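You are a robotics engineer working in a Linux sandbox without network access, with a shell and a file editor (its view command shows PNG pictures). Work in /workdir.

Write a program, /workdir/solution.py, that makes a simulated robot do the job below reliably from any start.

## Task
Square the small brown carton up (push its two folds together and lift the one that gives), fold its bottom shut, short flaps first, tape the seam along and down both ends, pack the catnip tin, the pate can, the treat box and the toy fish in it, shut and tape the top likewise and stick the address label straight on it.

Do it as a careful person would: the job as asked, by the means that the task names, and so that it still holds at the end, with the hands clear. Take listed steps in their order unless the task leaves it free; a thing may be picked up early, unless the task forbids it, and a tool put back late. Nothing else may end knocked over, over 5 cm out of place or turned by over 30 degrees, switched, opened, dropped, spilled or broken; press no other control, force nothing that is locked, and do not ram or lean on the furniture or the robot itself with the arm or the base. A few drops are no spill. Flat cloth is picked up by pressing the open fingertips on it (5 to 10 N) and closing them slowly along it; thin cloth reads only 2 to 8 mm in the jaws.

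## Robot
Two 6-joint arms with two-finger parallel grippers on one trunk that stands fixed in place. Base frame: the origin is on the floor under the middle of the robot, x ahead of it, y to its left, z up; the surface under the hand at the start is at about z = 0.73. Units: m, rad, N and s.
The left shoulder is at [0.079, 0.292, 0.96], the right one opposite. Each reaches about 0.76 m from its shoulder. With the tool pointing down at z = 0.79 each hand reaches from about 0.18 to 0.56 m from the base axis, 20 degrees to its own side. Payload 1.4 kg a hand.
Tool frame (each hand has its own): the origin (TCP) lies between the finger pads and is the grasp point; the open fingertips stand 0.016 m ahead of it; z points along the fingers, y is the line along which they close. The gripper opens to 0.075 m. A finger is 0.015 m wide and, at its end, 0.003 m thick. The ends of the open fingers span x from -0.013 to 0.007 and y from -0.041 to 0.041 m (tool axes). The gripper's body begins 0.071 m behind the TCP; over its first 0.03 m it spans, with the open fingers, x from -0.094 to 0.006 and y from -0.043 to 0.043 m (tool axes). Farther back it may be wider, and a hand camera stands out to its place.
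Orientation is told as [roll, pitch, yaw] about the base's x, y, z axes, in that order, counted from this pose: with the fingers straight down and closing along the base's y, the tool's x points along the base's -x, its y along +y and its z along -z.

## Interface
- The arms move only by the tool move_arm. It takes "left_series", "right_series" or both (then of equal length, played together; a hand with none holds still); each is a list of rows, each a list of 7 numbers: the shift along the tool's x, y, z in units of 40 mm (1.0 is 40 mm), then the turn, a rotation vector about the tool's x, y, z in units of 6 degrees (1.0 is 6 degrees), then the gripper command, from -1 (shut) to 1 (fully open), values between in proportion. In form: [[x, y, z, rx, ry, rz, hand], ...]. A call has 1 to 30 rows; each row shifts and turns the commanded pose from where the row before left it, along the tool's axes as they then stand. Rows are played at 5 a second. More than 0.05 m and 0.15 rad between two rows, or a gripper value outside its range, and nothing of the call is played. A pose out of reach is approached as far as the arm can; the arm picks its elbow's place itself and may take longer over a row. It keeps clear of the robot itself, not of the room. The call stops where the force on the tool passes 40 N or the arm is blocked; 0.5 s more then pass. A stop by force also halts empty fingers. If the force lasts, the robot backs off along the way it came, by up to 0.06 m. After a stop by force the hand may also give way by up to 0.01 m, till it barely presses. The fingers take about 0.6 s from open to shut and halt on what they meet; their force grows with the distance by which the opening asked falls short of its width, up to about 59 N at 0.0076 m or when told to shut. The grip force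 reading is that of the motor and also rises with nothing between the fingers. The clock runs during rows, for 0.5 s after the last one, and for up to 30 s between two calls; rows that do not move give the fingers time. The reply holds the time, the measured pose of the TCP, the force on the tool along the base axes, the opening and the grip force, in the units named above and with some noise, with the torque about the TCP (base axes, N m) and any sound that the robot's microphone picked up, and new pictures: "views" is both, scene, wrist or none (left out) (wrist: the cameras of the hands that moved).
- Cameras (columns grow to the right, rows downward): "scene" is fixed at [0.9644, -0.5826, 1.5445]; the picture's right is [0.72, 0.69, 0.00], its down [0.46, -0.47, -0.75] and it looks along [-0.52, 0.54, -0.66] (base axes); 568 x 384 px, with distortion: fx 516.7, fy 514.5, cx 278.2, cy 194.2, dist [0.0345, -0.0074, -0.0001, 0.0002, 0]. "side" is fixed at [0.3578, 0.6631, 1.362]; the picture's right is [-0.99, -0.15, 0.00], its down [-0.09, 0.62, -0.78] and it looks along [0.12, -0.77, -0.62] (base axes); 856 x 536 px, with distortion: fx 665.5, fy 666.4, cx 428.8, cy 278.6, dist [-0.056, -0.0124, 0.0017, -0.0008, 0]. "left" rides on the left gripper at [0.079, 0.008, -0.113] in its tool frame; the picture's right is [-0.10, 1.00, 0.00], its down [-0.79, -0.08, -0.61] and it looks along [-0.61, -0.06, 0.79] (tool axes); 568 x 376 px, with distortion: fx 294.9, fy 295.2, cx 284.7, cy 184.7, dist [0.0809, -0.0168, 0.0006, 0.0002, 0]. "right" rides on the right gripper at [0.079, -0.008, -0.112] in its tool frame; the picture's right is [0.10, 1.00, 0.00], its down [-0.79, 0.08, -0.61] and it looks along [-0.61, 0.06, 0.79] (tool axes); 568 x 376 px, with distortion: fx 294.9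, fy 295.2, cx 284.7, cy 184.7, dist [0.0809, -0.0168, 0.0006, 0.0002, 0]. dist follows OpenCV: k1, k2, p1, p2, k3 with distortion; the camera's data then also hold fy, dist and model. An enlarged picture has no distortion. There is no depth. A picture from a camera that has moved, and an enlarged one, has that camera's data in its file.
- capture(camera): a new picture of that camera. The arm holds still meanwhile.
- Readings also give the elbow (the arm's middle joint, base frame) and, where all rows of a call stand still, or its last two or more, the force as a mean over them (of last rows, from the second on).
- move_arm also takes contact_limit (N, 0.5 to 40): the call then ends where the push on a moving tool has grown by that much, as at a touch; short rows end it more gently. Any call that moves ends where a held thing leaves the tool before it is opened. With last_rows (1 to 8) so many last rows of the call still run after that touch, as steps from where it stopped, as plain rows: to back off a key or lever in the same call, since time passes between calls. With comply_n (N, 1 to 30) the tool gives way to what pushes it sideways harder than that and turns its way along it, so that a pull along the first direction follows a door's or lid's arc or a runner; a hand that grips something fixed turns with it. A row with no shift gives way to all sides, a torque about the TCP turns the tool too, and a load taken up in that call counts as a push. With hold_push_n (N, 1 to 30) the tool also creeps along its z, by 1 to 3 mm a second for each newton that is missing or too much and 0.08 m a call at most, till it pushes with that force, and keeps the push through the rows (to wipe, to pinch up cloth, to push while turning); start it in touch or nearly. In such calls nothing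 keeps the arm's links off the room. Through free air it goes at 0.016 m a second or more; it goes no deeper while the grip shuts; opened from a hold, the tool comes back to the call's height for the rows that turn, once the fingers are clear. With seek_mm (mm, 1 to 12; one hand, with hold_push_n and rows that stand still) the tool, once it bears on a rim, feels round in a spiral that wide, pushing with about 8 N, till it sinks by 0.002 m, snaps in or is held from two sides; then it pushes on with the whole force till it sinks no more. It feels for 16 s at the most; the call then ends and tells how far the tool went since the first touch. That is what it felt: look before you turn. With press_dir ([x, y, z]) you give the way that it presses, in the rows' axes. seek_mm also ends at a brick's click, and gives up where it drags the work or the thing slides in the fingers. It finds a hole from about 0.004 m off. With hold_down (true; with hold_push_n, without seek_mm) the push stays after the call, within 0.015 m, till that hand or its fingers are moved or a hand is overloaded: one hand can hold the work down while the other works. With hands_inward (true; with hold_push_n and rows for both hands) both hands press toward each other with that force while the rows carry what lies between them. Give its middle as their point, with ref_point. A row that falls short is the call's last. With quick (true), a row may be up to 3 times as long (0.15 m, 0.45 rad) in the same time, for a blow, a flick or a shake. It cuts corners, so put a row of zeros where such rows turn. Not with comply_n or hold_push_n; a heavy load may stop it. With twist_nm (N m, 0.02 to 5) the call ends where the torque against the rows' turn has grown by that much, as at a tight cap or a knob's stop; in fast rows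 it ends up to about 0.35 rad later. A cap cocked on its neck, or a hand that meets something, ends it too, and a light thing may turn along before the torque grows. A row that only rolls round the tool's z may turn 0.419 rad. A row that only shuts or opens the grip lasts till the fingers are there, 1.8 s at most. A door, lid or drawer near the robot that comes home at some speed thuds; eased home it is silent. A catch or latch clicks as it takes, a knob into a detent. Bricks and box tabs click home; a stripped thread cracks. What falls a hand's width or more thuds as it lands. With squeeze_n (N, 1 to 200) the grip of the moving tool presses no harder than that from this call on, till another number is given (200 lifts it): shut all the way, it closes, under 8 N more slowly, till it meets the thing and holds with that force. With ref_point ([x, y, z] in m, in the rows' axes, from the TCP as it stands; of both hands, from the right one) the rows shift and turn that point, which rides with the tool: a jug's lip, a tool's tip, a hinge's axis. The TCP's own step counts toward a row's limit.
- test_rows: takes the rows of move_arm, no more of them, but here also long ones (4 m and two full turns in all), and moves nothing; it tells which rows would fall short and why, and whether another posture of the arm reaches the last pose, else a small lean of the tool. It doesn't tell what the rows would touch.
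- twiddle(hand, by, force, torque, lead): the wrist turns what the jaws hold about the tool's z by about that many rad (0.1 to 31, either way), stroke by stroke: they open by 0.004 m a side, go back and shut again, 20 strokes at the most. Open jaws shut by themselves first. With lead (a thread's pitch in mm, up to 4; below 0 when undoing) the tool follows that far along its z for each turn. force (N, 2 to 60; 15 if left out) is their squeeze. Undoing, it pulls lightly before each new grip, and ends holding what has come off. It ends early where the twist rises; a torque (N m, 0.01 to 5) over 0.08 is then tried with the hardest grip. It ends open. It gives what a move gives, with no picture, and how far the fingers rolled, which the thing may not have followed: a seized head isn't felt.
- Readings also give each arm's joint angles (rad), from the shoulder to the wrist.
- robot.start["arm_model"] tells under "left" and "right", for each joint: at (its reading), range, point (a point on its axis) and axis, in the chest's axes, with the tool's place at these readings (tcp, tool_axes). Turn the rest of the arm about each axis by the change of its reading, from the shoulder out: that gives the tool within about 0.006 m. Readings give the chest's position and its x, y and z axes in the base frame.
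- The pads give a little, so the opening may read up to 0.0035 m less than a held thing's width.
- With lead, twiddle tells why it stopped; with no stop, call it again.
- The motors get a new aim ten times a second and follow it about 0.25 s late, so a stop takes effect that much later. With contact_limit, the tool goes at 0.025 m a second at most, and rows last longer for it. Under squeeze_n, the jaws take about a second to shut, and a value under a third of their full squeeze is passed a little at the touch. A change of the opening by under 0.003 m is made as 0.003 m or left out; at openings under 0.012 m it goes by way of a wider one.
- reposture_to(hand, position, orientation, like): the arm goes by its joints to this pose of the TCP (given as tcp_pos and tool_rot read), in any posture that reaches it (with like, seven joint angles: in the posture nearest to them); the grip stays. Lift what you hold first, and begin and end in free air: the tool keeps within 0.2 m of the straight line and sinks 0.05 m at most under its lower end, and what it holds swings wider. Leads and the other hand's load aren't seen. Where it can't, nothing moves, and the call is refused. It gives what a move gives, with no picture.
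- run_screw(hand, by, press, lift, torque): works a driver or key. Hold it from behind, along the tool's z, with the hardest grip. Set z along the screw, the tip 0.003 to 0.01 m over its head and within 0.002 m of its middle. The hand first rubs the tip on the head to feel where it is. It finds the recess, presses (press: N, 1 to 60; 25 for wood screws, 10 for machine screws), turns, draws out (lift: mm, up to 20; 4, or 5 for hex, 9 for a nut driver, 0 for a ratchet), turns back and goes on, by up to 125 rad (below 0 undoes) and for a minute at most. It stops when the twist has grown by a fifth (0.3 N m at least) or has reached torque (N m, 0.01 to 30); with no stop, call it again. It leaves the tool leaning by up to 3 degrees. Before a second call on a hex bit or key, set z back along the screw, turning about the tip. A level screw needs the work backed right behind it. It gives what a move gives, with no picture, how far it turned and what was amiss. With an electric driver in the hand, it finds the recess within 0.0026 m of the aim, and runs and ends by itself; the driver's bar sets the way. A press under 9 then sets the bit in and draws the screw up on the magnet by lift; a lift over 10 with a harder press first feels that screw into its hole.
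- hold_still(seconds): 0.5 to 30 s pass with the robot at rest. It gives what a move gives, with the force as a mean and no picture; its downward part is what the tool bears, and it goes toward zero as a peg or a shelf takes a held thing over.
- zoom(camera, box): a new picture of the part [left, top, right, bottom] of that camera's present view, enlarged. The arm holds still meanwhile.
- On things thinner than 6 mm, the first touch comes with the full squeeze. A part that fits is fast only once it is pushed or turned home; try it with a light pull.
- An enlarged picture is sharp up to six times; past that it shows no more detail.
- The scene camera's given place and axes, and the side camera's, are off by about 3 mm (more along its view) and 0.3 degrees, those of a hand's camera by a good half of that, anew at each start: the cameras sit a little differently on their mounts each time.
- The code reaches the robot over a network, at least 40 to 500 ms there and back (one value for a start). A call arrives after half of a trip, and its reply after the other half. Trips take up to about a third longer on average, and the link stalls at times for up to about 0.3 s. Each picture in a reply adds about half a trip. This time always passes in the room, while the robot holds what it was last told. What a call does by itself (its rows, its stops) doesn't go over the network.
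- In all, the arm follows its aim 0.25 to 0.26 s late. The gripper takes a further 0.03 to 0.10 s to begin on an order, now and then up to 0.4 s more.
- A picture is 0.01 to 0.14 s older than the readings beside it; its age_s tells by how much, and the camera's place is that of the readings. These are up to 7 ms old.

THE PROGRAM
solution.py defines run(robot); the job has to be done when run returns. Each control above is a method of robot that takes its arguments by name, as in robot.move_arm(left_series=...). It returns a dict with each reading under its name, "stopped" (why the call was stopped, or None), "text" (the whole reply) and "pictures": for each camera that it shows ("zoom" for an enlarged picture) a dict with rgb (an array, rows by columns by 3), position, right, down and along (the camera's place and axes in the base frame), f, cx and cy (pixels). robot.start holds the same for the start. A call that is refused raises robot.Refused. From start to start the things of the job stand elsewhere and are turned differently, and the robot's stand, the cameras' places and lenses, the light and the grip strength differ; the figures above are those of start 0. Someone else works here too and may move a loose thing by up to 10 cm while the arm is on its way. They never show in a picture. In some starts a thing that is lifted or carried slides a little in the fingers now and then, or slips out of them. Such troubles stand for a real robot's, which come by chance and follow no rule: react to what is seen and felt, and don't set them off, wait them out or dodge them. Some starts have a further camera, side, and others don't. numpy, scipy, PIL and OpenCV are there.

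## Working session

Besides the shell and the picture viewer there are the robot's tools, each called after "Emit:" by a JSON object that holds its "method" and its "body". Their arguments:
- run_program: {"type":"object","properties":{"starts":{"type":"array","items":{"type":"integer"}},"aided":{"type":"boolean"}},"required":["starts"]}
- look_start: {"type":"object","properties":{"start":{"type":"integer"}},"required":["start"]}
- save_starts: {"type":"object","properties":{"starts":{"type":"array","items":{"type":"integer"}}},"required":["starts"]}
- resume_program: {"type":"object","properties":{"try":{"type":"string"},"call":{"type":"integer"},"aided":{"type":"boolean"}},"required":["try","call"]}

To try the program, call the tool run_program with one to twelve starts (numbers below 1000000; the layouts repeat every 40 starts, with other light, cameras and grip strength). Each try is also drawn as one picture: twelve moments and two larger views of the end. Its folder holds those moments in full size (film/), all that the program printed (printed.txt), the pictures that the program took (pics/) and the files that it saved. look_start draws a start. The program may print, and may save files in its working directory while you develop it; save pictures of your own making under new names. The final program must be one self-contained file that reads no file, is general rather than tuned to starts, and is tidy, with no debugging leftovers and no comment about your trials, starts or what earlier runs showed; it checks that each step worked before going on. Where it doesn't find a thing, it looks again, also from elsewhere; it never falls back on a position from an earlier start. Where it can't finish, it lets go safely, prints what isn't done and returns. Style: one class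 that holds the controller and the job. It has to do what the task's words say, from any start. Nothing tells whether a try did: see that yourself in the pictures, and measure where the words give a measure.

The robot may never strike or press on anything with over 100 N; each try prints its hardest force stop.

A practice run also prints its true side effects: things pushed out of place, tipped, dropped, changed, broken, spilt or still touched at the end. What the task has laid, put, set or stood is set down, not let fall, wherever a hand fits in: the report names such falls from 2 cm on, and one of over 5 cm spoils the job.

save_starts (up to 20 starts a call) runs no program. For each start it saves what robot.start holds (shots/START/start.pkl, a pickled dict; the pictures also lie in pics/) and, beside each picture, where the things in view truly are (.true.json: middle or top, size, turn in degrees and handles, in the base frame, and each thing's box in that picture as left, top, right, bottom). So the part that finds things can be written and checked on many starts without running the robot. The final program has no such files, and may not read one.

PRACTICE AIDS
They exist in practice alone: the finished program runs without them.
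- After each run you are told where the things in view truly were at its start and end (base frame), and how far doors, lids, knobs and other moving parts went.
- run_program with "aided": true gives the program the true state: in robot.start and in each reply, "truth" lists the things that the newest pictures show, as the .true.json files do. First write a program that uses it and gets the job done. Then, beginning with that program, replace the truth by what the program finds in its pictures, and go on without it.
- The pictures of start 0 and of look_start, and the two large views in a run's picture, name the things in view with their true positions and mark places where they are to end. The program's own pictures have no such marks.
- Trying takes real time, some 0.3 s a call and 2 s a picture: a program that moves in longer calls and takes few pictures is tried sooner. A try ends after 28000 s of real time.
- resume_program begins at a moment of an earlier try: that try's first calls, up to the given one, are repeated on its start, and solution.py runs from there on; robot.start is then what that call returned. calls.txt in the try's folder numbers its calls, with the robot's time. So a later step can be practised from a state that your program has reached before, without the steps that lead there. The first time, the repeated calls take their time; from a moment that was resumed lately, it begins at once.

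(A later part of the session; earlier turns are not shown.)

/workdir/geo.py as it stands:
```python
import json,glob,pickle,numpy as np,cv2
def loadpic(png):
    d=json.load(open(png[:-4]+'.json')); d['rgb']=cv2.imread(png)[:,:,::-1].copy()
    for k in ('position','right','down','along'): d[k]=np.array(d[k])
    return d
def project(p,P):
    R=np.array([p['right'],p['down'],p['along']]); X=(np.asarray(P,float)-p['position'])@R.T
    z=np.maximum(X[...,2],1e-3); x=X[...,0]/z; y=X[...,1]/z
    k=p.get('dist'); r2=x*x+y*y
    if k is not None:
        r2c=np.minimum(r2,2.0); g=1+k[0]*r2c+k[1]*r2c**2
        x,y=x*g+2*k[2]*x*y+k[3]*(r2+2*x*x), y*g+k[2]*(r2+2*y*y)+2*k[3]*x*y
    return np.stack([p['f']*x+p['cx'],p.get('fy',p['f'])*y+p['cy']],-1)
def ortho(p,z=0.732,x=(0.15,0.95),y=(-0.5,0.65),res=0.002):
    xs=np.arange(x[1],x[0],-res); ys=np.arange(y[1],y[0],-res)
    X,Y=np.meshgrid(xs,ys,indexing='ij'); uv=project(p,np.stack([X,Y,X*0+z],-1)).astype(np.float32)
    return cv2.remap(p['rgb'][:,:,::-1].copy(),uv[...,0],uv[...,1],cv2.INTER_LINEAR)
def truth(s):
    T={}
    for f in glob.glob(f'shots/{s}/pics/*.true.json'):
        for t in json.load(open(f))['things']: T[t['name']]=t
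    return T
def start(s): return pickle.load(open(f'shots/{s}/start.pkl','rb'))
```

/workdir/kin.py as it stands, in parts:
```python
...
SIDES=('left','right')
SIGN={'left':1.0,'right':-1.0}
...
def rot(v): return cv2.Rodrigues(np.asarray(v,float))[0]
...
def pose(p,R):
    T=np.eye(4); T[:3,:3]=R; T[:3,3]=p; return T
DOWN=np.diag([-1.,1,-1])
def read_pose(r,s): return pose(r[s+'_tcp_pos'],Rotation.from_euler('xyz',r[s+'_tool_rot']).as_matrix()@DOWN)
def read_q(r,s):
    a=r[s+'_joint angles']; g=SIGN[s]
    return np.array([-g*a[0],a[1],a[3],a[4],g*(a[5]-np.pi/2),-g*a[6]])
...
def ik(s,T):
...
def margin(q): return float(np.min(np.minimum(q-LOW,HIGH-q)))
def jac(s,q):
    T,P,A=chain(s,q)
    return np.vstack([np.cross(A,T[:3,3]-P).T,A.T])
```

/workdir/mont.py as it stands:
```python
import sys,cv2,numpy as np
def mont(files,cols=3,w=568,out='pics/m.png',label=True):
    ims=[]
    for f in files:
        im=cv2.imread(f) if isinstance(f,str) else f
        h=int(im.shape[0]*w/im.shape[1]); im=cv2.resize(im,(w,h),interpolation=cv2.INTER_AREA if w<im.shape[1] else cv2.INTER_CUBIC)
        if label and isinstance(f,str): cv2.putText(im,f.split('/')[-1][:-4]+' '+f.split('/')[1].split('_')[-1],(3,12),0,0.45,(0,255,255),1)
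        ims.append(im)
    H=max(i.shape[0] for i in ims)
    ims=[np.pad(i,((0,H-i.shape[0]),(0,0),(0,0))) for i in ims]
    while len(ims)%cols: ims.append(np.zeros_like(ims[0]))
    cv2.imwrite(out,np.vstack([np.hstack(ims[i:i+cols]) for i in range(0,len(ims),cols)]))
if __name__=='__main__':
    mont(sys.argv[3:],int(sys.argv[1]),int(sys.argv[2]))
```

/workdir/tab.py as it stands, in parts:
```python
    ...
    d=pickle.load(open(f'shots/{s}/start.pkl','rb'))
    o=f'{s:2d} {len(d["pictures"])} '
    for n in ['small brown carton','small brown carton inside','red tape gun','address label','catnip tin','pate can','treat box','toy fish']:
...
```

Emit:
{"method": "run_program", "body": {"starts": [0,27]}}

```text
start 0: the program crashed; ended at 0 s after 0 calls; force stops 0; side effects: none; picture: runs/005_start0/film.png
truly, at the start (base frame, m): small brown carton middle [0.46, 0.14, 0.734], turned -90.0 degrees; catnip tin middle [0.368, -0.196, 0.75], turned 91.0 degrees; small brown carton inside top [0.415, 0.14, 0.81], turned -90.0 degrees; pate can middle [0.418, -0.288, 0.747], turned -147.0 degrees; treat box middle [0.448, -0.195, 0.748], turned -87.0 degrees; toy fish middle [0.657, -0.101, 0.743], turned -46.0 degrees; address label middle [0.59, -0.24, 0.807], turned -90.0 degrees; small brown carton left bottom flap middle [0.375, 0.17, 0.74], turned to 0.0 degrees (shut 90.0, open 0.0); small brown carton front bottom flap middle [0.371, 0.14, 0.734], turned to 0.0 degrees (shut 90.0, open 0.0); small brown carton left wall middle [0.46, 0.17, 0.74], turned to 2.0 degrees (shut 90.0, open 0.0); small brown carton back bottom flap middle [0.371, -0.01, 0.743], turned to 0.0 degrees (shut 90.0, open 0.0); small brown carton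 left top flap middle [0.545, 0.17, 0.74], turned to 0.0 degrees (shut 90.0, open 0.0); small brown carton front top flap middle [0.549, 0.14, 0.734], turned to 0.0 degrees (shut 90.0, open 0.0); small brown carton back wall middle [0.46, -0.01, 0.743], turned to 178.0 degrees (shut 90.0, open 0.0); small brown carton right bottom flap middle [0.375, -0.04, 0.736], turned to -0.0 degrees (shut 90.0, open 0.0); red tape gun middle [0.489, 0.344, 0.761], turned 2.0 degrees
truly, at the end (base frame, m): small brown carton middle [0.46, 0.14, 0.734], turned -90.0 degrees; catnip tin middle [0.368, -0.196, 0.75], turned 91.0 degrees; small brown carton inside top [0.415, 0.14, 0.81], turned -90.0 degrees; pate can middle [0.418, -0.288, 0.747], turned -147.0 degrees; treat box middle [0.448, -0.195, 0.748], turned -87.0 degrees; toy fish middle [0.657, -0.101, 0.743], turned -46.0 degrees; address label middle [0.59, -0.24, 0.807], turned -90.0 degrees; small brown carton left bottom flap middle [0.375, 0.17, 0.74], turned to 0.0 degrees (shut 90.0, open 0.0); small brown carton front bottom flap middle [0.371, 0.14, 0.734], turned to 0.0 degrees (shut 90.0, open 0.0); small brown carton left wall middle [0.46, 0.17, 0.74], turned to 2.0 degrees (shut 90.0, open 0.0); small brown carton back bottom flap middle [0.371, -0.01, 0.743], turned to 0.0 degrees (shut 90.0, open 0.0); small brown carton left top flap middle [0.545, 0.17, 0.74], turned to 0.0 degrees (shut 90.0, open 0.0); small brown carton front top flap middle [0.549, 0.14, 0.734], turned to 0.0 degrees (shut 90.0, open 0.0); small brown carton back wall middle [0.46, -0.01, 0.743], turned to 178.0 degrees (shut 90.0, open 0.0); small brown carton right bottom flap middle [0.375, -0.04, 0.736], turned to -0.0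 degrees (shut 90.0, open 0.0); red tape gun middle [0.489, 0.344, 0.761], turned 2.0 degrees
truly, parts that move: small brown carton left bottom flap turns from 90 (shut) to 0 (open) degrees: 0 at the start, 0 to 0 on the way, 0 at the end; small brown carton front bottom flap turns from 90 (shut) to 0 (open) degrees: 0 at the start, 0 to 0 on the way, 0 at the end; small brown carton left wall turns from 90 (shut) to 0 (open) degrees: 2 at the start, 2 to 2 on the way, 2 at the end; small brown carton back bottom flap turns from 90 (shut) to 0 (open) degrees: 0 at the start, 0 to 0 on the way, 0 at the end; small brown carton left top flap turns from 90 (shut) to 0 (open) degrees: 0 at the start, 0 to 0 on the way, 0 at the end; small brown carton front top flap turns from 90 (shut) to 0 (open) degrees: 0 at the start, 0 to 0 on the way, 0 at the end; small brown carton back wall turns from 90 (shut) to 0 (open) degrees: 178 at the start, 178 to 178 on the way, 178 at the end; small brown carton right bottom flap turns from 90 (shut) to 0 (open) degrees: -0 at the start, -0 to -0 on the way, -0 at the end
Traceback (most recent call last):
  File "solution.py", line 74, in run
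    b.goq({h:sample(h) for h in SIDES},views='wrist',g=-1,still=2)
             ~~~~~~^^^
  File "solution.py", line 68, in sample
    R=Rotation.from_euler('ZYXZ',[-SIGN[h]*.3,rng.uniform(-1.0,0.3),rng.uniform(-.7,.7),rng.uniform(-2,2)]).as_matrix()@DOWN
      ~~~~~~~~~~~~~~~~~~~^^^^^^^^^^^^^^^^^^^^^^^^^^^^^^^^^^^^^^^^^^^^^^^^^^^^^^^^^^^^^^^^^^^^^^^^^^^^^^^^^^
  File "scipy/spatial/transform/_rotation.pyx", line 1413, in scipy.spatial.transform._rotation.Rotation.from_euler
ValueError: Expected axis specification to be a non-empty string of upto 3 characters, got ZYXZ

start 27: the program crashed; ended at 0 s after 0 calls; force stops 0; side effects: none; picture: runs/005_start27/film.png
truly, at the start (base frame, m): small brown carton middle [0.46, 0.14, 0.734], turned -90.0 degrees; catnip tin middle [0.387, -0.289, 0.75], turned -159.0 degrees; small brown carton inside top [0.415, 0.14, 0.81], turned -90.0 degrees; pate can middle [0.307, -0.297, 0.747], turned 83.0 degrees; treat box middle [0.467, -0.187, 0.748], turned -76.0 degrees; toy fish middle [0.47, -0.3, 0.743], turned 172.0 degrees; address label middle [0.59, -0.24, 0.807], turned -90.0 degrees; small brown carton left bottom flap middle [0.375, 0.17, 0.74], turned to 0.0 degrees (shut 90.0, open 0.0); small brown carton front bottom flap middle [0.371, 0.14, 0.734], turned to 0.0 degrees (shut 90.0, open 0.0); small brown carton back bottom flap middle [0.371, -0.01, 0.743], turned to 0.0 degrees (shut 90.0, open 0.0); small brown carton left wall middle [0.46, 0.17, 0.74], turned to 2.0 degrees (shut 90.0, open 0.0); small brown carton right bottom flap middle [0.375, -0.04, 0.736], turned to -0.0 degrees (shut 90.0, open 0.0); small brown carton back wall middle [0.46, -0.01, 0.743], turned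 to 178.0 degrees (shut 90.0, open 0.0); small brown carton right wall middle [0.46, -0.04, 0.736], turned to 2.0 degrees (shut 90.0, open 0.0); label feeder middle [0.616, -0.24, 0.769], turned -90.0 degrees; small brown carton left top flap middle [0.545, 0.17, 0.74], turned to 0.0 degrees (shut 90.0, open 0.0)
truly, at the end (base frame, m): small brown carton middle [0.46, 0.14, 0.734], turned -90.0 degrees; catnip tin middle [0.387, -0.289, 0.75], turned -159.0 degrees; small brown carton inside top [0.415, 0.14, 0.81], turned -90.0 degrees; pate can middle [0.307, -0.297, 0.747], turned 83.0 degrees; treat box middle [0.467, -0.187, 0.748], turned -76.0 degrees; toy fish middle [0.47, -0.3, 0.743], turned 172.0 degrees; address label middle [0.59, -0.24, 0.807], turned -90.0 degrees; small brown carton left bottom flap middle [0.375, 0.17, 0.74], turned to 0.0 degrees (shut 90.0, open 0.0); small brown carton front bottom flap middle [0.371, 0.14, 0.734], turned to 0.0 degrees (shut 90.0, open 0.0); small brown carton back bottom flap middle [0.371, -0.01, 0.743], turned to 0.0 degrees (shut 90.0, open 0.0); small brown carton left wall middle [0.46, 0.17, 0.74], turned to 2.0 degrees (shut 90.0, open 0.0); small brown carton right bottom flap middle [0.375, -0.04, 0.736], turned to -0.0 degrees (shut 90.0, open 0.0); small brown carton back wall middle [0.46, -0.01, 0.743], turned to 178.0 degrees (shut 90.0, open 0.0); small brown carton right wall middle [0.46, -0.04, 0.736], turned to 2.0 degrees (shut 90.0, open 0.0); label feeder middle [0.616, -0.24, 0.769], turned -90.0 degrees; small brown carton left top flap middle [0.545, 0.17, 0.74], turned to 0.0 degrees (shut 90.0, open 0.0)
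truly, parts that move: small brown carton left bottom flap turns from 90 (shut) to 0 (open) degrees: 0 at the start, 0 to 0 on the way, 0 at the end; small brown carton front bottom flap turns from 90 (shut) to 0 (open) degrees: 0 at the start, 0 to 0 on the way, 0 at the end; small brown carton back bottom flap turns from 90 (shut) to 0 (open) degrees: 0 at the start, 0 to 0 on the way, 0 at the end; small brown carton left wall turns from 90 (shut) to 0 (open) degrees: 2 at the start, 2 to 2 on the way, 2 at the end; small brown carton right bottom flap turns from 90 (shut) to 0 (open) degrees: -0 at the start, -0 to -0 on the way, -0 at the end; small brown carton back wall turns from 90 (shut) to 0 (open) degrees: 178 at the start, 178 to 178 on the way, 178 at the end; small brown carton right wall turns from 90 (shut) to 0 (open) degrees: 2 at the start, 2 to 2 on the way, 2 at the end; small brown carton left top flap turns from 90 (shut) to 0 (open) degrees: 0 at the start, 0 to 0 on the way, 0 at the end
Traceback (most recent call last):
  File "solution.py", line 74, in run
    b.goq({h:sample(h) for h in SIDES},views='wrist',g=-1,still=2)
             ~~~~~~^^^
  File "solution.py", line 68, in sample
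    R=Rotation.from_euler('ZYXZ',[-SIGN[h]*.3,rng.uniform(-1.0,0.3),rng.uniform(-.7,.7),rng.uniform(-2,2)]).as_matrix()@DOWN
      ~~~~~~~~~~~~~~~~~~~^^^^^^^^^^^^^^^^^^^^^^^^^^^^^^^^^^^^^^^^^^^^^^^^^^^^^^^^^^^^^^^^^^^^^^^^^^^^^^^^^^
  File "scipy/spatial/transform/_rotation.pyx", line 1413, in scipy.spatial.transform._rotation.Rotation.from_euler
ValueError: Expected axis specification to be a non-empty string of upto 3 characters, got ZYXZ
```

```bash
cd /workdir; cat > mock.py <<'E'
"""Kinematic stand-in for smoke tests: python3 mock.py [start]"""
import sys,os,runpy,copy
from kin import *
import geo
class Mock:
    class Refused(Exception): pass
    def __init__(s,n):
        s.start=geo.start(n); s.truth=list(geo.truth(n).values()); s.start['truth']=s.truth
        s.T={h:read_pose(s.start,h) for h in SIDES}; s.g={h:1 for h in SIDES}; s.t=0; s.n=0
    def reply(s,pics=()):
        s.n+=1
        r={'stopped':None,'text':'','time':s.t,'truth':s.truth,'pictures':{c:dict(s.start['pictures'][c if c!='zoom' else 'scene']) for c in pics}}
        for h in SIDES:
            T=s.T[h]; q=ik(h,T); g=SIGN[h]
            r.update({h+'_tcp_pos':T[:3,3].tolist(),h+'_tool_rot':Rotation.from_matrix(T[:3,:3]@DOWN).as_euler('xyz').tolist(),h+'_contact_force':[0,0,0],h+'_torque':[0,0,0],h+'_opening':(s.g[h]+1)*.0375,h+'_grasp_force':0,h+'_joint angles':[-g*q[0],q[1],0,q[2],q[3],np.pi/2+g*q[4],-g*q[5]]})
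        return r
    def move_arm(s,left_series=None,right_series=None,views=None,**k):
        if left_series and right_series: assert len(left_series)==len(right_series)
        for h,S in zip(SIDES,(left_series,right_series)):
            if S is None: continue
            assert 1<=len(S)<=30; worst=9
            for r in S:
                r=np.array(r); m=3 if k.get('quick') else 1
                assert np.linalg.norm(r[:3])*.04<=.05*m and np.linalg.norm(r[3:6])*np.radians(6)<=.15*m and abs(r[6])<=1,r
                s.T[h]=s.T[h]@pose(r[:3]*.04,rot(r[3:6]*np.radians(6))); s.g[h]=r[6]
                q=ik(h,s.T[h])
                if margin(q)<worst: worst,wq,wp=margin(q),q,s.T[h][:3,3]
            if worst<0: print('  mock: call',s.n+1,h,'out of range',wq.round(2),wp.round(3))
        s.t+=len(left_series or right_series)*.2+.7
        return s.reply([h for h,S in zip(SIDES,(left_series,right_series)) if S and views in('wrist','both')]+(['scene'] if views in('scene','both') else []))
    def hold_still(s,seconds): s.t+=seconds; return s.reply()
    def capture(s,camera): return {'pictures':s.reply([camera])['pictures'],'truth':s.truth}
    def zoom(s,camera,box): return {'pictures':s.reply(['zoom'])['pictures'],'truth':s.truth}
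if __name__=='__main__':
    m=Mock(int(sys.argv[1]) if len(sys.argv)>1 else 0); os.makedirs('/tmp/mock',exist_ok=True); os.chdir('/tmp/mock')
    runpy.run_path('/workdir/solution.py')['run'](m); print('mock ok',m.n,'calls',round(m.t),'s')
E
sed -i "s/R=Rotation.from_euler('ZYXZ',\[-SIGN\[h\]\*.3,/R=rot([0,0,-SIGN[h]*.3])@Rotation.from_euler('YXZ',[/" dev/e1.py; cat kin.py dev/e1.py > solution.py; python3 mock.py
```

```text
mock ok 56 calls 227 s
```

Emit:
{"method": "run_program", "body": {"starts": [0,13]}}

```text
start 0: the program ran to its end; ended at 231 s after 56 calls; force stops 0; side effects: none; picture: runs/006_start0/film.png
truly, at the start (base frame, m): small brown carton middle [0.46, 0.14, 0.734], turned -90.0 degrees; catnip tin middle [0.368, -0.196, 0.75], turned 91.0 degrees; small brown carton inside top [0.415, 0.14, 0.81], turned -90.0 degrees; pate can middle [0.418, -0.288, 0.747], turned -147.0 degrees; treat box middle [0.448, -0.195, 0.748], turned -87.0 degrees; toy fish middle [0.657, -0.101, 0.743], turned -46.0 degrees; address label middle [0.59, -0.24, 0.807], turned -90.0 degrees; small brown carton left bottom flap middle [0.375, 0.17, 0.74], turned to 0.0 degrees (shut 90.0, open 0.0); small brown carton front bottom flap middle [0.371, 0.14, 0.734], turned to 0.0 degrees (shut 90.0, open 0.0); small brown carton left wall middle [0.46, 0.17, 0.74], turned to 2.0 degrees (shut 90.0, open 0.0); small brown carton back bottom flap middle [0.371, -0.01, 0.743], turned to 0.0 degrees (shut 90.0, open 0.0); small brown carton left top flap middle [0.545, 0.17, 0.74], turned to 0.0 degrees (shut 90.0, open 0.0); small brown carton front top flap middle [0.549, 0.14, 0.734], turned to 0.0 degrees (shut 90.0, open 0.0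); small brown carton back wall middle [0.46, -0.01, 0.743], turned to 178.0 degrees (shut 90.0, open 0.0); small brown carton right bottom flap middle [0.375, -0.04, 0.736], turned to -0.0 degrees (shut 90.0, open 0.0); red tape gun middle [0.489, 0.344, 0.761], turned 2.0 degrees
truly, at the end (base frame, m): small brown carton middle [0.46, 0.14, 0.734], turned -90.0 degrees; catnip tin middle [0.368, -0.196, 0.75], turned 91.0 degrees; small brown carton inside top [0.415, 0.14, 0.81], turned -90.0 degrees; pate can middle [0.418, -0.288, 0.747], turned -147.0 degrees; treat box middle [0.448, -0.195, 0.748], turned -87.0 degrees; toy fish middle [0.657, -0.101, 0.743], turned -46.0 degrees; address label middle [0.59, -0.24, 0.807], turned -90.0 degrees; small brown carton left bottom flap middle [0.375, 0.17, 0.74], turned to 0.0 degrees (shut 90.0, open 0.0); small brown carton front bottom flap middle [0.371, 0.14, 0.734], turned to 0.0 degrees (shut 90.0, open 0.0); small brown carton left wall middle [0.46, 0.17, 0.74], turned to 2.0 degrees (shut 90.0, open 0.0); small brown carton right bottom flap middle [0.375, -0.04, 0.736], turned to -0.0 degrees (shut 90.0, open 0.0); small brown carton back bottom flap middle [0.371, -0.01, 0.743], turned to 0.0 degrees (shut 90.0, open 0.0); small brown carton right wall middle [0.46, -0.04, 0.736], turned to 2.0 degrees (shut 90.0, open 0.0); small brown carton back wall middle [0.46, -0.01, 0.743], turned to 178.0 degrees (shut 90.0, open 0.0); small brown carton left top flap middle [0.545, 0.17, 0.74], turned to 0.0 degrees (shut 90.0, open 0.0); label feeder middle [0.616, -0.24, 0.769], turned -90.0 degrees
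truly, parts that move: small brown carton left bottom flap turns from 90 (shut) to 0 (open) degrees: 0 at the start, 0 to 0 on the way, 0 at the end; small brown carton front bottom flap turns from 90 (shut) to 0 (open) degrees: 0 at the start, 0 to 0 on the way, 0 at the end; small brown carton left wall turns from 90 (shut) to 0 (open) degrees: 2 at the start, 2 to 2 on the way, 2 at the end; small brown carton back bottom flap turns from 90 (shut) to 0 (open) degrees: 0 at the start, 0 to 0 on the way, 0 at the end; small brown carton left top flap turns from 90 (shut) to 0 (open) degrees: 0 at the start, 0 to 0 on the way, 0 at the end; small brown carton front top flap turns from 90 (shut) to 0 (open) degrees: 0 at the start, 0 to 0 on the way, 0 at the end; small brown carton back wall turns from 90 (shut) to 0 (open) degrees: 178 at the start, 178 to 178 on the way, 178 at the end; small brown carton right bottom flap turns from 90 (shut) to 0 (open) degrees: -0 at the start, -0 to -0 on the way, -0 at the end

start 13: the program ran to its end; ended at 257 s after 56 calls; force stops 0; side effects: none; picture: runs/006_start13/film.png
truly, at the start (base frame, m): small brown carton middle [0.51, 0.09, 0.734], turned -90.0 degrees; catnip tin middle [0.368, -0.232, 0.75], turned -73.0 degrees; small brown carton inside top [0.465, 0.09, 0.81], turned -90.0 degrees; pate can middle [0.368, -0.329, 0.747], turned -166.0 degrees; treat box middle [0.455, -0.261, 0.748], turned -74.0 degrees; toy fish middle [0.528, -0.366, 0.743], turned 50.0 degrees; address label middle [0.64, -0.29, 0.807], turned -90.0 degrees; small brown carton front bottom flap middle [0.421, 0.09, 0.734], turned to 0.0 degrees (shut 90.0, open 0.0); small brown carton left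 bottom flap middle [0.425, 0.12, 0.74], turned to 0.0 degrees (shut 90.0, open 0.0); small brown carton back bottom flap middle [0.421, -0.06, 0.743], turned to 0.0 degrees (shut 90.0, open 0.0); small brown carton right bottom flap middle [0.425, -0.09, 0.736], turned to -0.0 degrees (shut 90.0, open 0.0); small brown carton left wall middle [0.51, 0.12, 0.74], turned to 2.0 degrees (shut 90.0, open 0.0); small brown carton back wall middle [0.51, -0.06, 0.743], turned to 178.0 degrees (shut 90.0, open 0.0); small brown carton right wall middle [0.51, -0.09, 0.736], turned to 2.0 degrees (shut 90.0, open 0.0); small brown carton left top flap middle [0.595, 0.12, 0.74], turned to 0.0 degrees (shut 90.0, open 0.0); small brown carton front top flap middle [0.599, 0.09, 0.734], turned to 0.0 degrees (shut 90.0, open 0.0)
truly, at the end (base frame, m): small brown carton middle [0.51, 0.09, 0.734], turned -90.0 degrees; catnip tin middle [0.368, -0.232, 0.75], turned -73.0 degrees; small brown carton inside top [0.465, 0.09, 0.81], turned -90.0 degrees; pate can middle [0.368, -0.329, 0.747], turned -166.0 degrees; treat box middle [0.455, -0.261, 0.748], turned -74.0 degrees; toy fish middle [0.528, -0.366, 0.743], turned 50.0 degrees; address label middle [0.64, -0.29, 0.807], turned -90.0 degrees; small brown carton left bottom flap middle [0.425, 0.12, 0.74], turned to 0.0 degrees (shut 90.0, open 0.0); small brown carton front bottom flap middle [0.421, 0.09, 0.734], turned to 0.0 degrees (shut 90.0, open 0.0); small brown carton back bottom flap middle [0.421, -0.06, 0.743], turned to 0.0 degrees (shut 90.0, open 0.0); small brown carton right wall middle [0.51, -0.09, 0.736], turned to 2.0 degrees (shut 90.0, open 0.0); small brown carton back wall middle [0.51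, -0.06, 0.743], turned to 178.0 degrees (shut 90.0, open 0.0); small brown carton left wall middle [0.51, 0.12, 0.74], turned to 2.0 degrees (shut 90.0, open 0.0); small brown carton right top flap middle [0.595, -0.09, 0.736], turned to -0.0 degrees (shut 90.0, open 0.0); small brown carton back top flap middle [0.599, -0.06, 0.743], turned to 0.0 degrees (shut 90.0, open 0.0); red tape gun middle [0.539, 0.294, 0.761], turned 2.0 degrees
truly, parts that move: small brown carton front bottom flap turns from 90 (shut) to 0 (open) degrees: 0 at the start, 0 to 0 on the way, 0 at the end; small brown carton left bottom flap turns from 90 (shut) to 0 (open) degrees: 0 at the start, 0 to 0 on the way, 0 at the end; small brown carton back bottom flap turns from 90 (shut) to 0 (open) degrees: 0 at the start, 0 to 0 on the way, 0 at the end; small brown carton right bottom flap turns from 90 (shut) to 0 (open) degrees: -0 at the start, -0 to -0 on the way, -0 at the end; small brown carton left wall turns from 90 (shut) to 0 (open) degrees: 2 at the start, 2 to 2 on the way, 2 at the end; small brown carton back wall turns from 90 (shut) to 0 (open) degrees: 178 at the start, 178 to 178 on the way, 178 at the end; small brown carton right wall turns from 90 (shut) to 0 (open) degrees: 2 at the start, 2 to 2 on the way, 2 at the end; small brown carton left top flap turns from 90 (shut) to 0 (open) degrees: 0 at the start, 0 to 0 on the way, 0 at the end
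```

```bash
cd /workdir; ls runs/006_start0; python3 mont.py 4 420 $(ls runs/006_start0/pics/*_left.png | sed -n 2,9p) $(ls runs/006_start13/pics/*_right.png | sed -n 2,5p)
```

```text
calls.txt
film
film.png
log.pkl
pics
printed.txt
solution.py
```

View /workdir/pics/m.png

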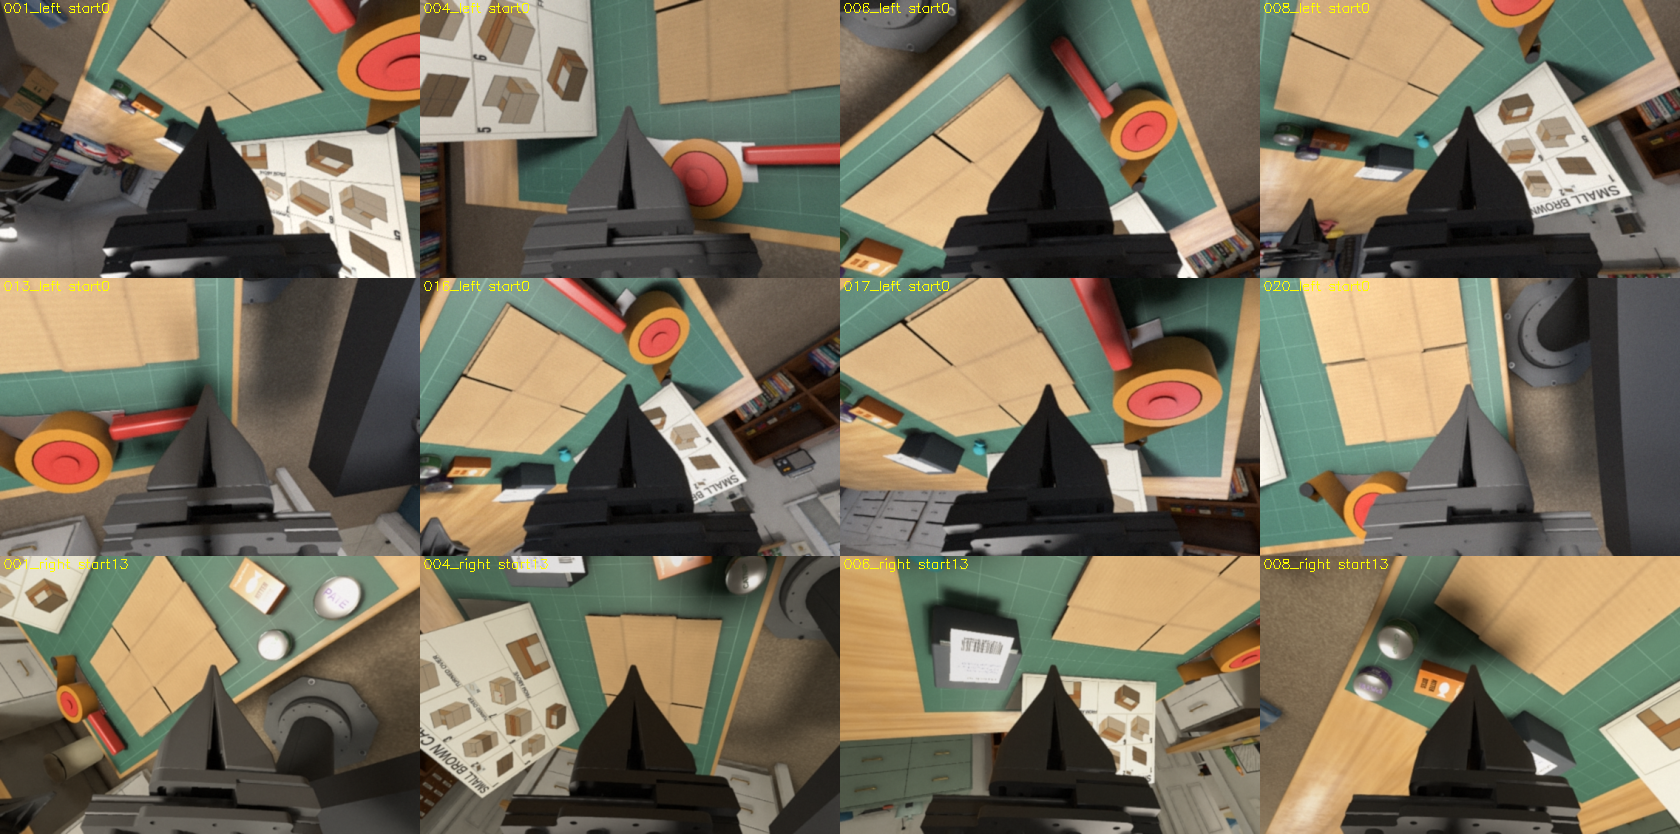

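```bash
cd /workdir; cat > dev/a1.py <<'E'
import sys; sys.path.insert(0,'/workdir')
from kin import *; import pickle
np.set_printoptions(precision=3,suppress=True,linewidth=200)
for run in ('006_start0','006_start13'):
    L=pickle.load(open(f'runs/{run}/log.pkl','rb'))
    for h in SIDES:
        E=[];S=[];Tq=[];Q=[]
        for l in L:
            r=l['r']; q=ik(h,read_pose(r,h)); qc=ik(h,l['cmd'][h])
            E.append(qc-q); S.append(qc-l['q0'][h]); Tq.append(-jac(h,q).T@np.r_[r[h+'_contact_force'],r[h+'_torque']]); Q.append(q)
        E,S,Tq,Q=map(np.array,(E,S,Tq,Q))
        if h=='left' and run.endswith('t0'):
            for i in list(range(8))+[33,34,35]: print(S[i].round(1),E[i],Tq[i].round(2), (ik(h,read_pose(L[i]['hold'],h))-Q[i]).round(3) if 'hold' in L[i] else '')
        print(run,h)
        for j in range(6):
            A=np.c_[E[:,j],np.ones(len(E))]; c=np.linalg.lstsq(A,Tq[:,j],rcond=None)[0]
            m=abs(S[:,j])>.12
            A2=np.c_[np.sign(S[m,j]),np.ones(m.sum())]; c2=np.linalg.lstsq(A2,E[m,j],rcond=None)[0]
            print('  ',j,'kp,off',c,'res %.3f'%np.std(A@c-Tq[:,j]),' fric,bias',c2.round(4),'res %.4f'%np.std(A2@c2-E[m,j]))
E
python3 dev/a1.py; cat runs/006_start0/calls.txt | head -5
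```

```text
[ 0.6 -0.2  0.3 -0.2 -0.7  1.4] [ 0.002 -0.023  0.013 -0.011 -0.016  0.009] [-0.27  0.15  1.01  0.73 -0.08 -0.08] [-0.     0.001 -0.001  0.001 -0.     0.001]
[ 0.   0.4 -0.5 -0.1 -0.1 -2.3] [ 0.005  0.028 -0.025  0.    -0.017 -0.008] [ 1.39 -0.29 -1.04 -0.72  0.19 -0.14] 
[-0.6 -0.6  0.6  0.2  1.   1.5] [-0.007 -0.02   0.012  0.008  0.014  0.015] [0.26 0.02 0.89 0.79 0.1  0.02] 
[ 0.4  0.  -0.2 -0.2 -0.5  0.6] [ 0.003  0.013 -0.01  -0.015 -0.013  0.012] [ 0.57 -0.28 -0.79 -0.59  0.22  0.14] [-0.001  0.001 -0.001  0.001  0.001  0.001]
[-0.2  0.1  0.2  0.3  0.1 -2.5] [-0.007  0.019  0.006  0.008  0.009 -0.012] [ 0.09  0.18 -0.33 -0.41  0.04 -0.11] 
[ 0.2 -0.5  0.2 -0.4  0.1  2.5] [ 0.    -0.013  0.01  -0.014  0.013  0.009] [ 0.01  0.11  0.77  0.56  0.03 -0.06] 
[ 0.   0.5  0.  -0.2 -0.3 -0.3] [ 0.004  0.011 -0.014 -0.013 -0.016 -0.012] [ 0.2  -0.25 -0.97 -0.7   0.    0.02] [-0.    -0.     0.    -0.001  0.001 -0.002]
[-0.2 -0.3  0.   0.5 -0.2 -2. ] [-0.008 -0.017  0.013  0.006 -0.019 -0.013] [-0.46  0.1   0.59  0.43 -0.14  0.01] 
[ 0.4 -0.3  0.2  0.4 -0.1 -1.1] [ 0.002 -0.029  0.025 -0.    -0.012 -0.02 ] [0.24 0.4  1.29 1.   0.12 0.16] [ 0.001  0.     0.    -0.    -0.002  0.001]
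[-0.5 -0.6  0.5 -0.4  0.1  0.2] [-0.008 -0.019  0.023 -0.02   0.018  0.004] [-0.1   0.28  1.01  0.67  0.03  0.17] 
[-0.2 -0.   0.4 -0.3 -0.   1.8] [-0.013 -0.015  0.017 -0.017 -0.003  0.003] [ 0.19  0.08  0.82  0.6   0.07 -0.01] 
006_start0 left
   0 kp,off [22.555  0.115] res 0.348  fric,bias [ 0.005 -0.003] res 0.0034
   1 kp,off [-9.54  -0.077] res 0.262  fric,bias [ 0.018 -0.002] res 0.0052
   2 kp,off [56.167 -0.248] res 0.405  fric,bias [0.015 0.001] res 0.0058
   3 kp,off [-28.677  -0.102] res 0.575  fric,bias [ 0.011 -0.005] res 0.0046
   4 kp,off [ 0.256 -0.006] res 0.127  fric,bias [ 0.016 -0.   ] res 0.0043
   5 kp,off [ 0.687 -0.023] res 0.099  fric,bias [ 0.013 -0.003] res 0.0042
006_start0 right
   0 kp,off [24.334 -0.063] res 0.335  fric,bias [0.005 0.001] res 0.0030
   1 kp,off [-10.399  -0.078] res 0.311  fric,bias [0.014 0.005] res 0.0057
   2 kp,off [55.706  0.195] res 0.491  fric,bias [ 0.014 -0.008] res 0.0060
   3 kp,off [-21.984  -0.129] res 0.560  fric,bias [ 0.014 -0.001] res 0.0053
   4 kp,off [0.04  0.036] res 0.139  fric,bias [ 0.012 -0.   ] res 0.0030
   5 kp,off [2.303 0.02 ] res 0.106  fric,bias [0.009 0.002] res 0.0035
006_start13 left
   0 kp,off [16.601  0.077] res 0.339  fric,bias [ 0.007 -0.002] res 0.0026
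   1 kp,off [-7.833 -0.052] res 0.235  fric,bias [ 0.016 -0.003] res 0.0048
   2 kp,off [65.719 -0.378] res 0.327  fric,bias [0.013 0.004] res 0.0045
   3 kp,off [-14.74   0.  ] res 0.595  fric,bias [ 0.012 -0.005] res 0.0043
   4 kp,off [ 0.212 -0.017] res 0.150  fric,bias [ 0.012 -0.001] res 0.0031
   5 kp,off [ 0.992 -0.017] res 0.103  fric,bias [ 0.012 -0.005] res 0.0033
006_start13 right
   0 kp,off [27.036 -0.118] res 0.340  fric,bias [0.007 0.001] res 0.0023
   1 kp,off [-11.584  -0.056] res 0.311  fric,bias [0.017 0.003] res 0.0042
   2 kp,off [61.128  0.117] res 0.334  fric,bias [ 0.015 -0.005] res 0.0041
   3 kp,off [-23.308  -0.135] res 0.593  fric,bias [ 0.014 -0.002] res 0.0058
   4 kp,off [-0.884  0.016] res 0.132  fric,bias [0.013 0.001] res 0.0037
   5 kp,off [1.236 0.036] res 0.110  fric,bias [0.01  0.001] res 0.0029
1 5.9 s move_arm
2 8.5 s hold_still
3 13.9 s move_arm
4 19.7 s move_arm
5 23.8 s move_arm
```

```bash
cd /workdir; python3 -c "
from geo import *
from mont import mont
ims=[]
for s,c in ((0,'scene'),(27,'scene'),(27,'side')):
    im=ortho(start(s)['pictures'][c],x=(.25,.95),y=(-.35,.45),res=.001)
    g=im[...,1].astype(np.float32); r=(g-cv2.medianBlur(im[...,1],15))/(cv2.medianBlur(im[...,1],15)+5.)
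    hsv=cv2.cvtColor(cv2.medianBlur(im,9),cv2.COLOR_BGR2HSV); m=cv2.erode(((hsv[...,0]>55)&(hsv[...,0]<90)&(hsv[...,1]>40)).astype(np.uint8),np.ones((11,11)))
    for ax,o in ((1,.95),(0,.45)):
        p=(r*m).sum(ax)/(m.sum(ax)+30); from scipy.signal import find_peaks
        i=find_peaks(p,height=.02,distance=8)[0]; print(s,c,'xy'[1-ax],[(round(o-k*.001,3),round(float(p[k]),2)) for k in i.tolist()])
    ims.append(im)
mont(ims[1:],2,800)
"
```

```text
0 scene x [(0.854, 0.04), (0.752, 0.02), (0.703, 0.03), (0.653, 0.04), (0.603, 0.04), (0.553, 0.02), (0.502, 0.03), (0.452, 0.03), (0.402, 0.03), (0.352, 0.02), (0.302, 0.06)]
0 scene y [(0.414, 0.02), (0.363, 0.02), (0.314, 0.02), (0.262, 0.02), (0.213, 0.02), (0.162, 0.02), (0.112, 0.02), (0.062, 0.03), (0.012, 0.03), (-0.038, 0.03), (-0.088, 0.03), (-0.138, 0.03), (-0.237, 0.03), (-0.288, 0.04)]
27 scene x [(0.905, 0.03), (0.855, 0.03), (0.805, 0.03), (0.755, 0.03), (0.654, 0.03), (0.605, 0.03), (0.454, 0.03), (0.403, 0.03), (0.353, 0.03), (0.303, 0.08)]
27 scene y [(0.4, 0.05), (0.349, 0.03), (0.3, 0.03), (0.199, 0.02), (0.098, 0.02), (0.047, 0.02), (-0.003, 0.02), (-0.103, 0.02), (-0.153, 0.02), (-0.305, 0.02)]
27 side x [(0.904, 0.09), (0.754, 0.03), (0.704, 0.08), (0.655, 0.09), (0.605, 0.07), (0.555, 0.05), (0.505, 0.03), (0.455, 0.05), (0.405, 0.05), (0.355, 0.05), (0.306, 0.13)]
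27 side y [(0.4, 0.07), (0.35, 0.06), (0.301, 0.05), (0.251, 0.06), (0.201, 0.05), (0.151, 0.05), (0.102, 0.06), (0.052, 0.06), (0.002, 0.05), (-0.048, 0.06), (-0.097, 0.06), (-0.147, 0.07), (-0.197, 0.05), (-0.247, 0.06), (-0.297, 0.04)]
```

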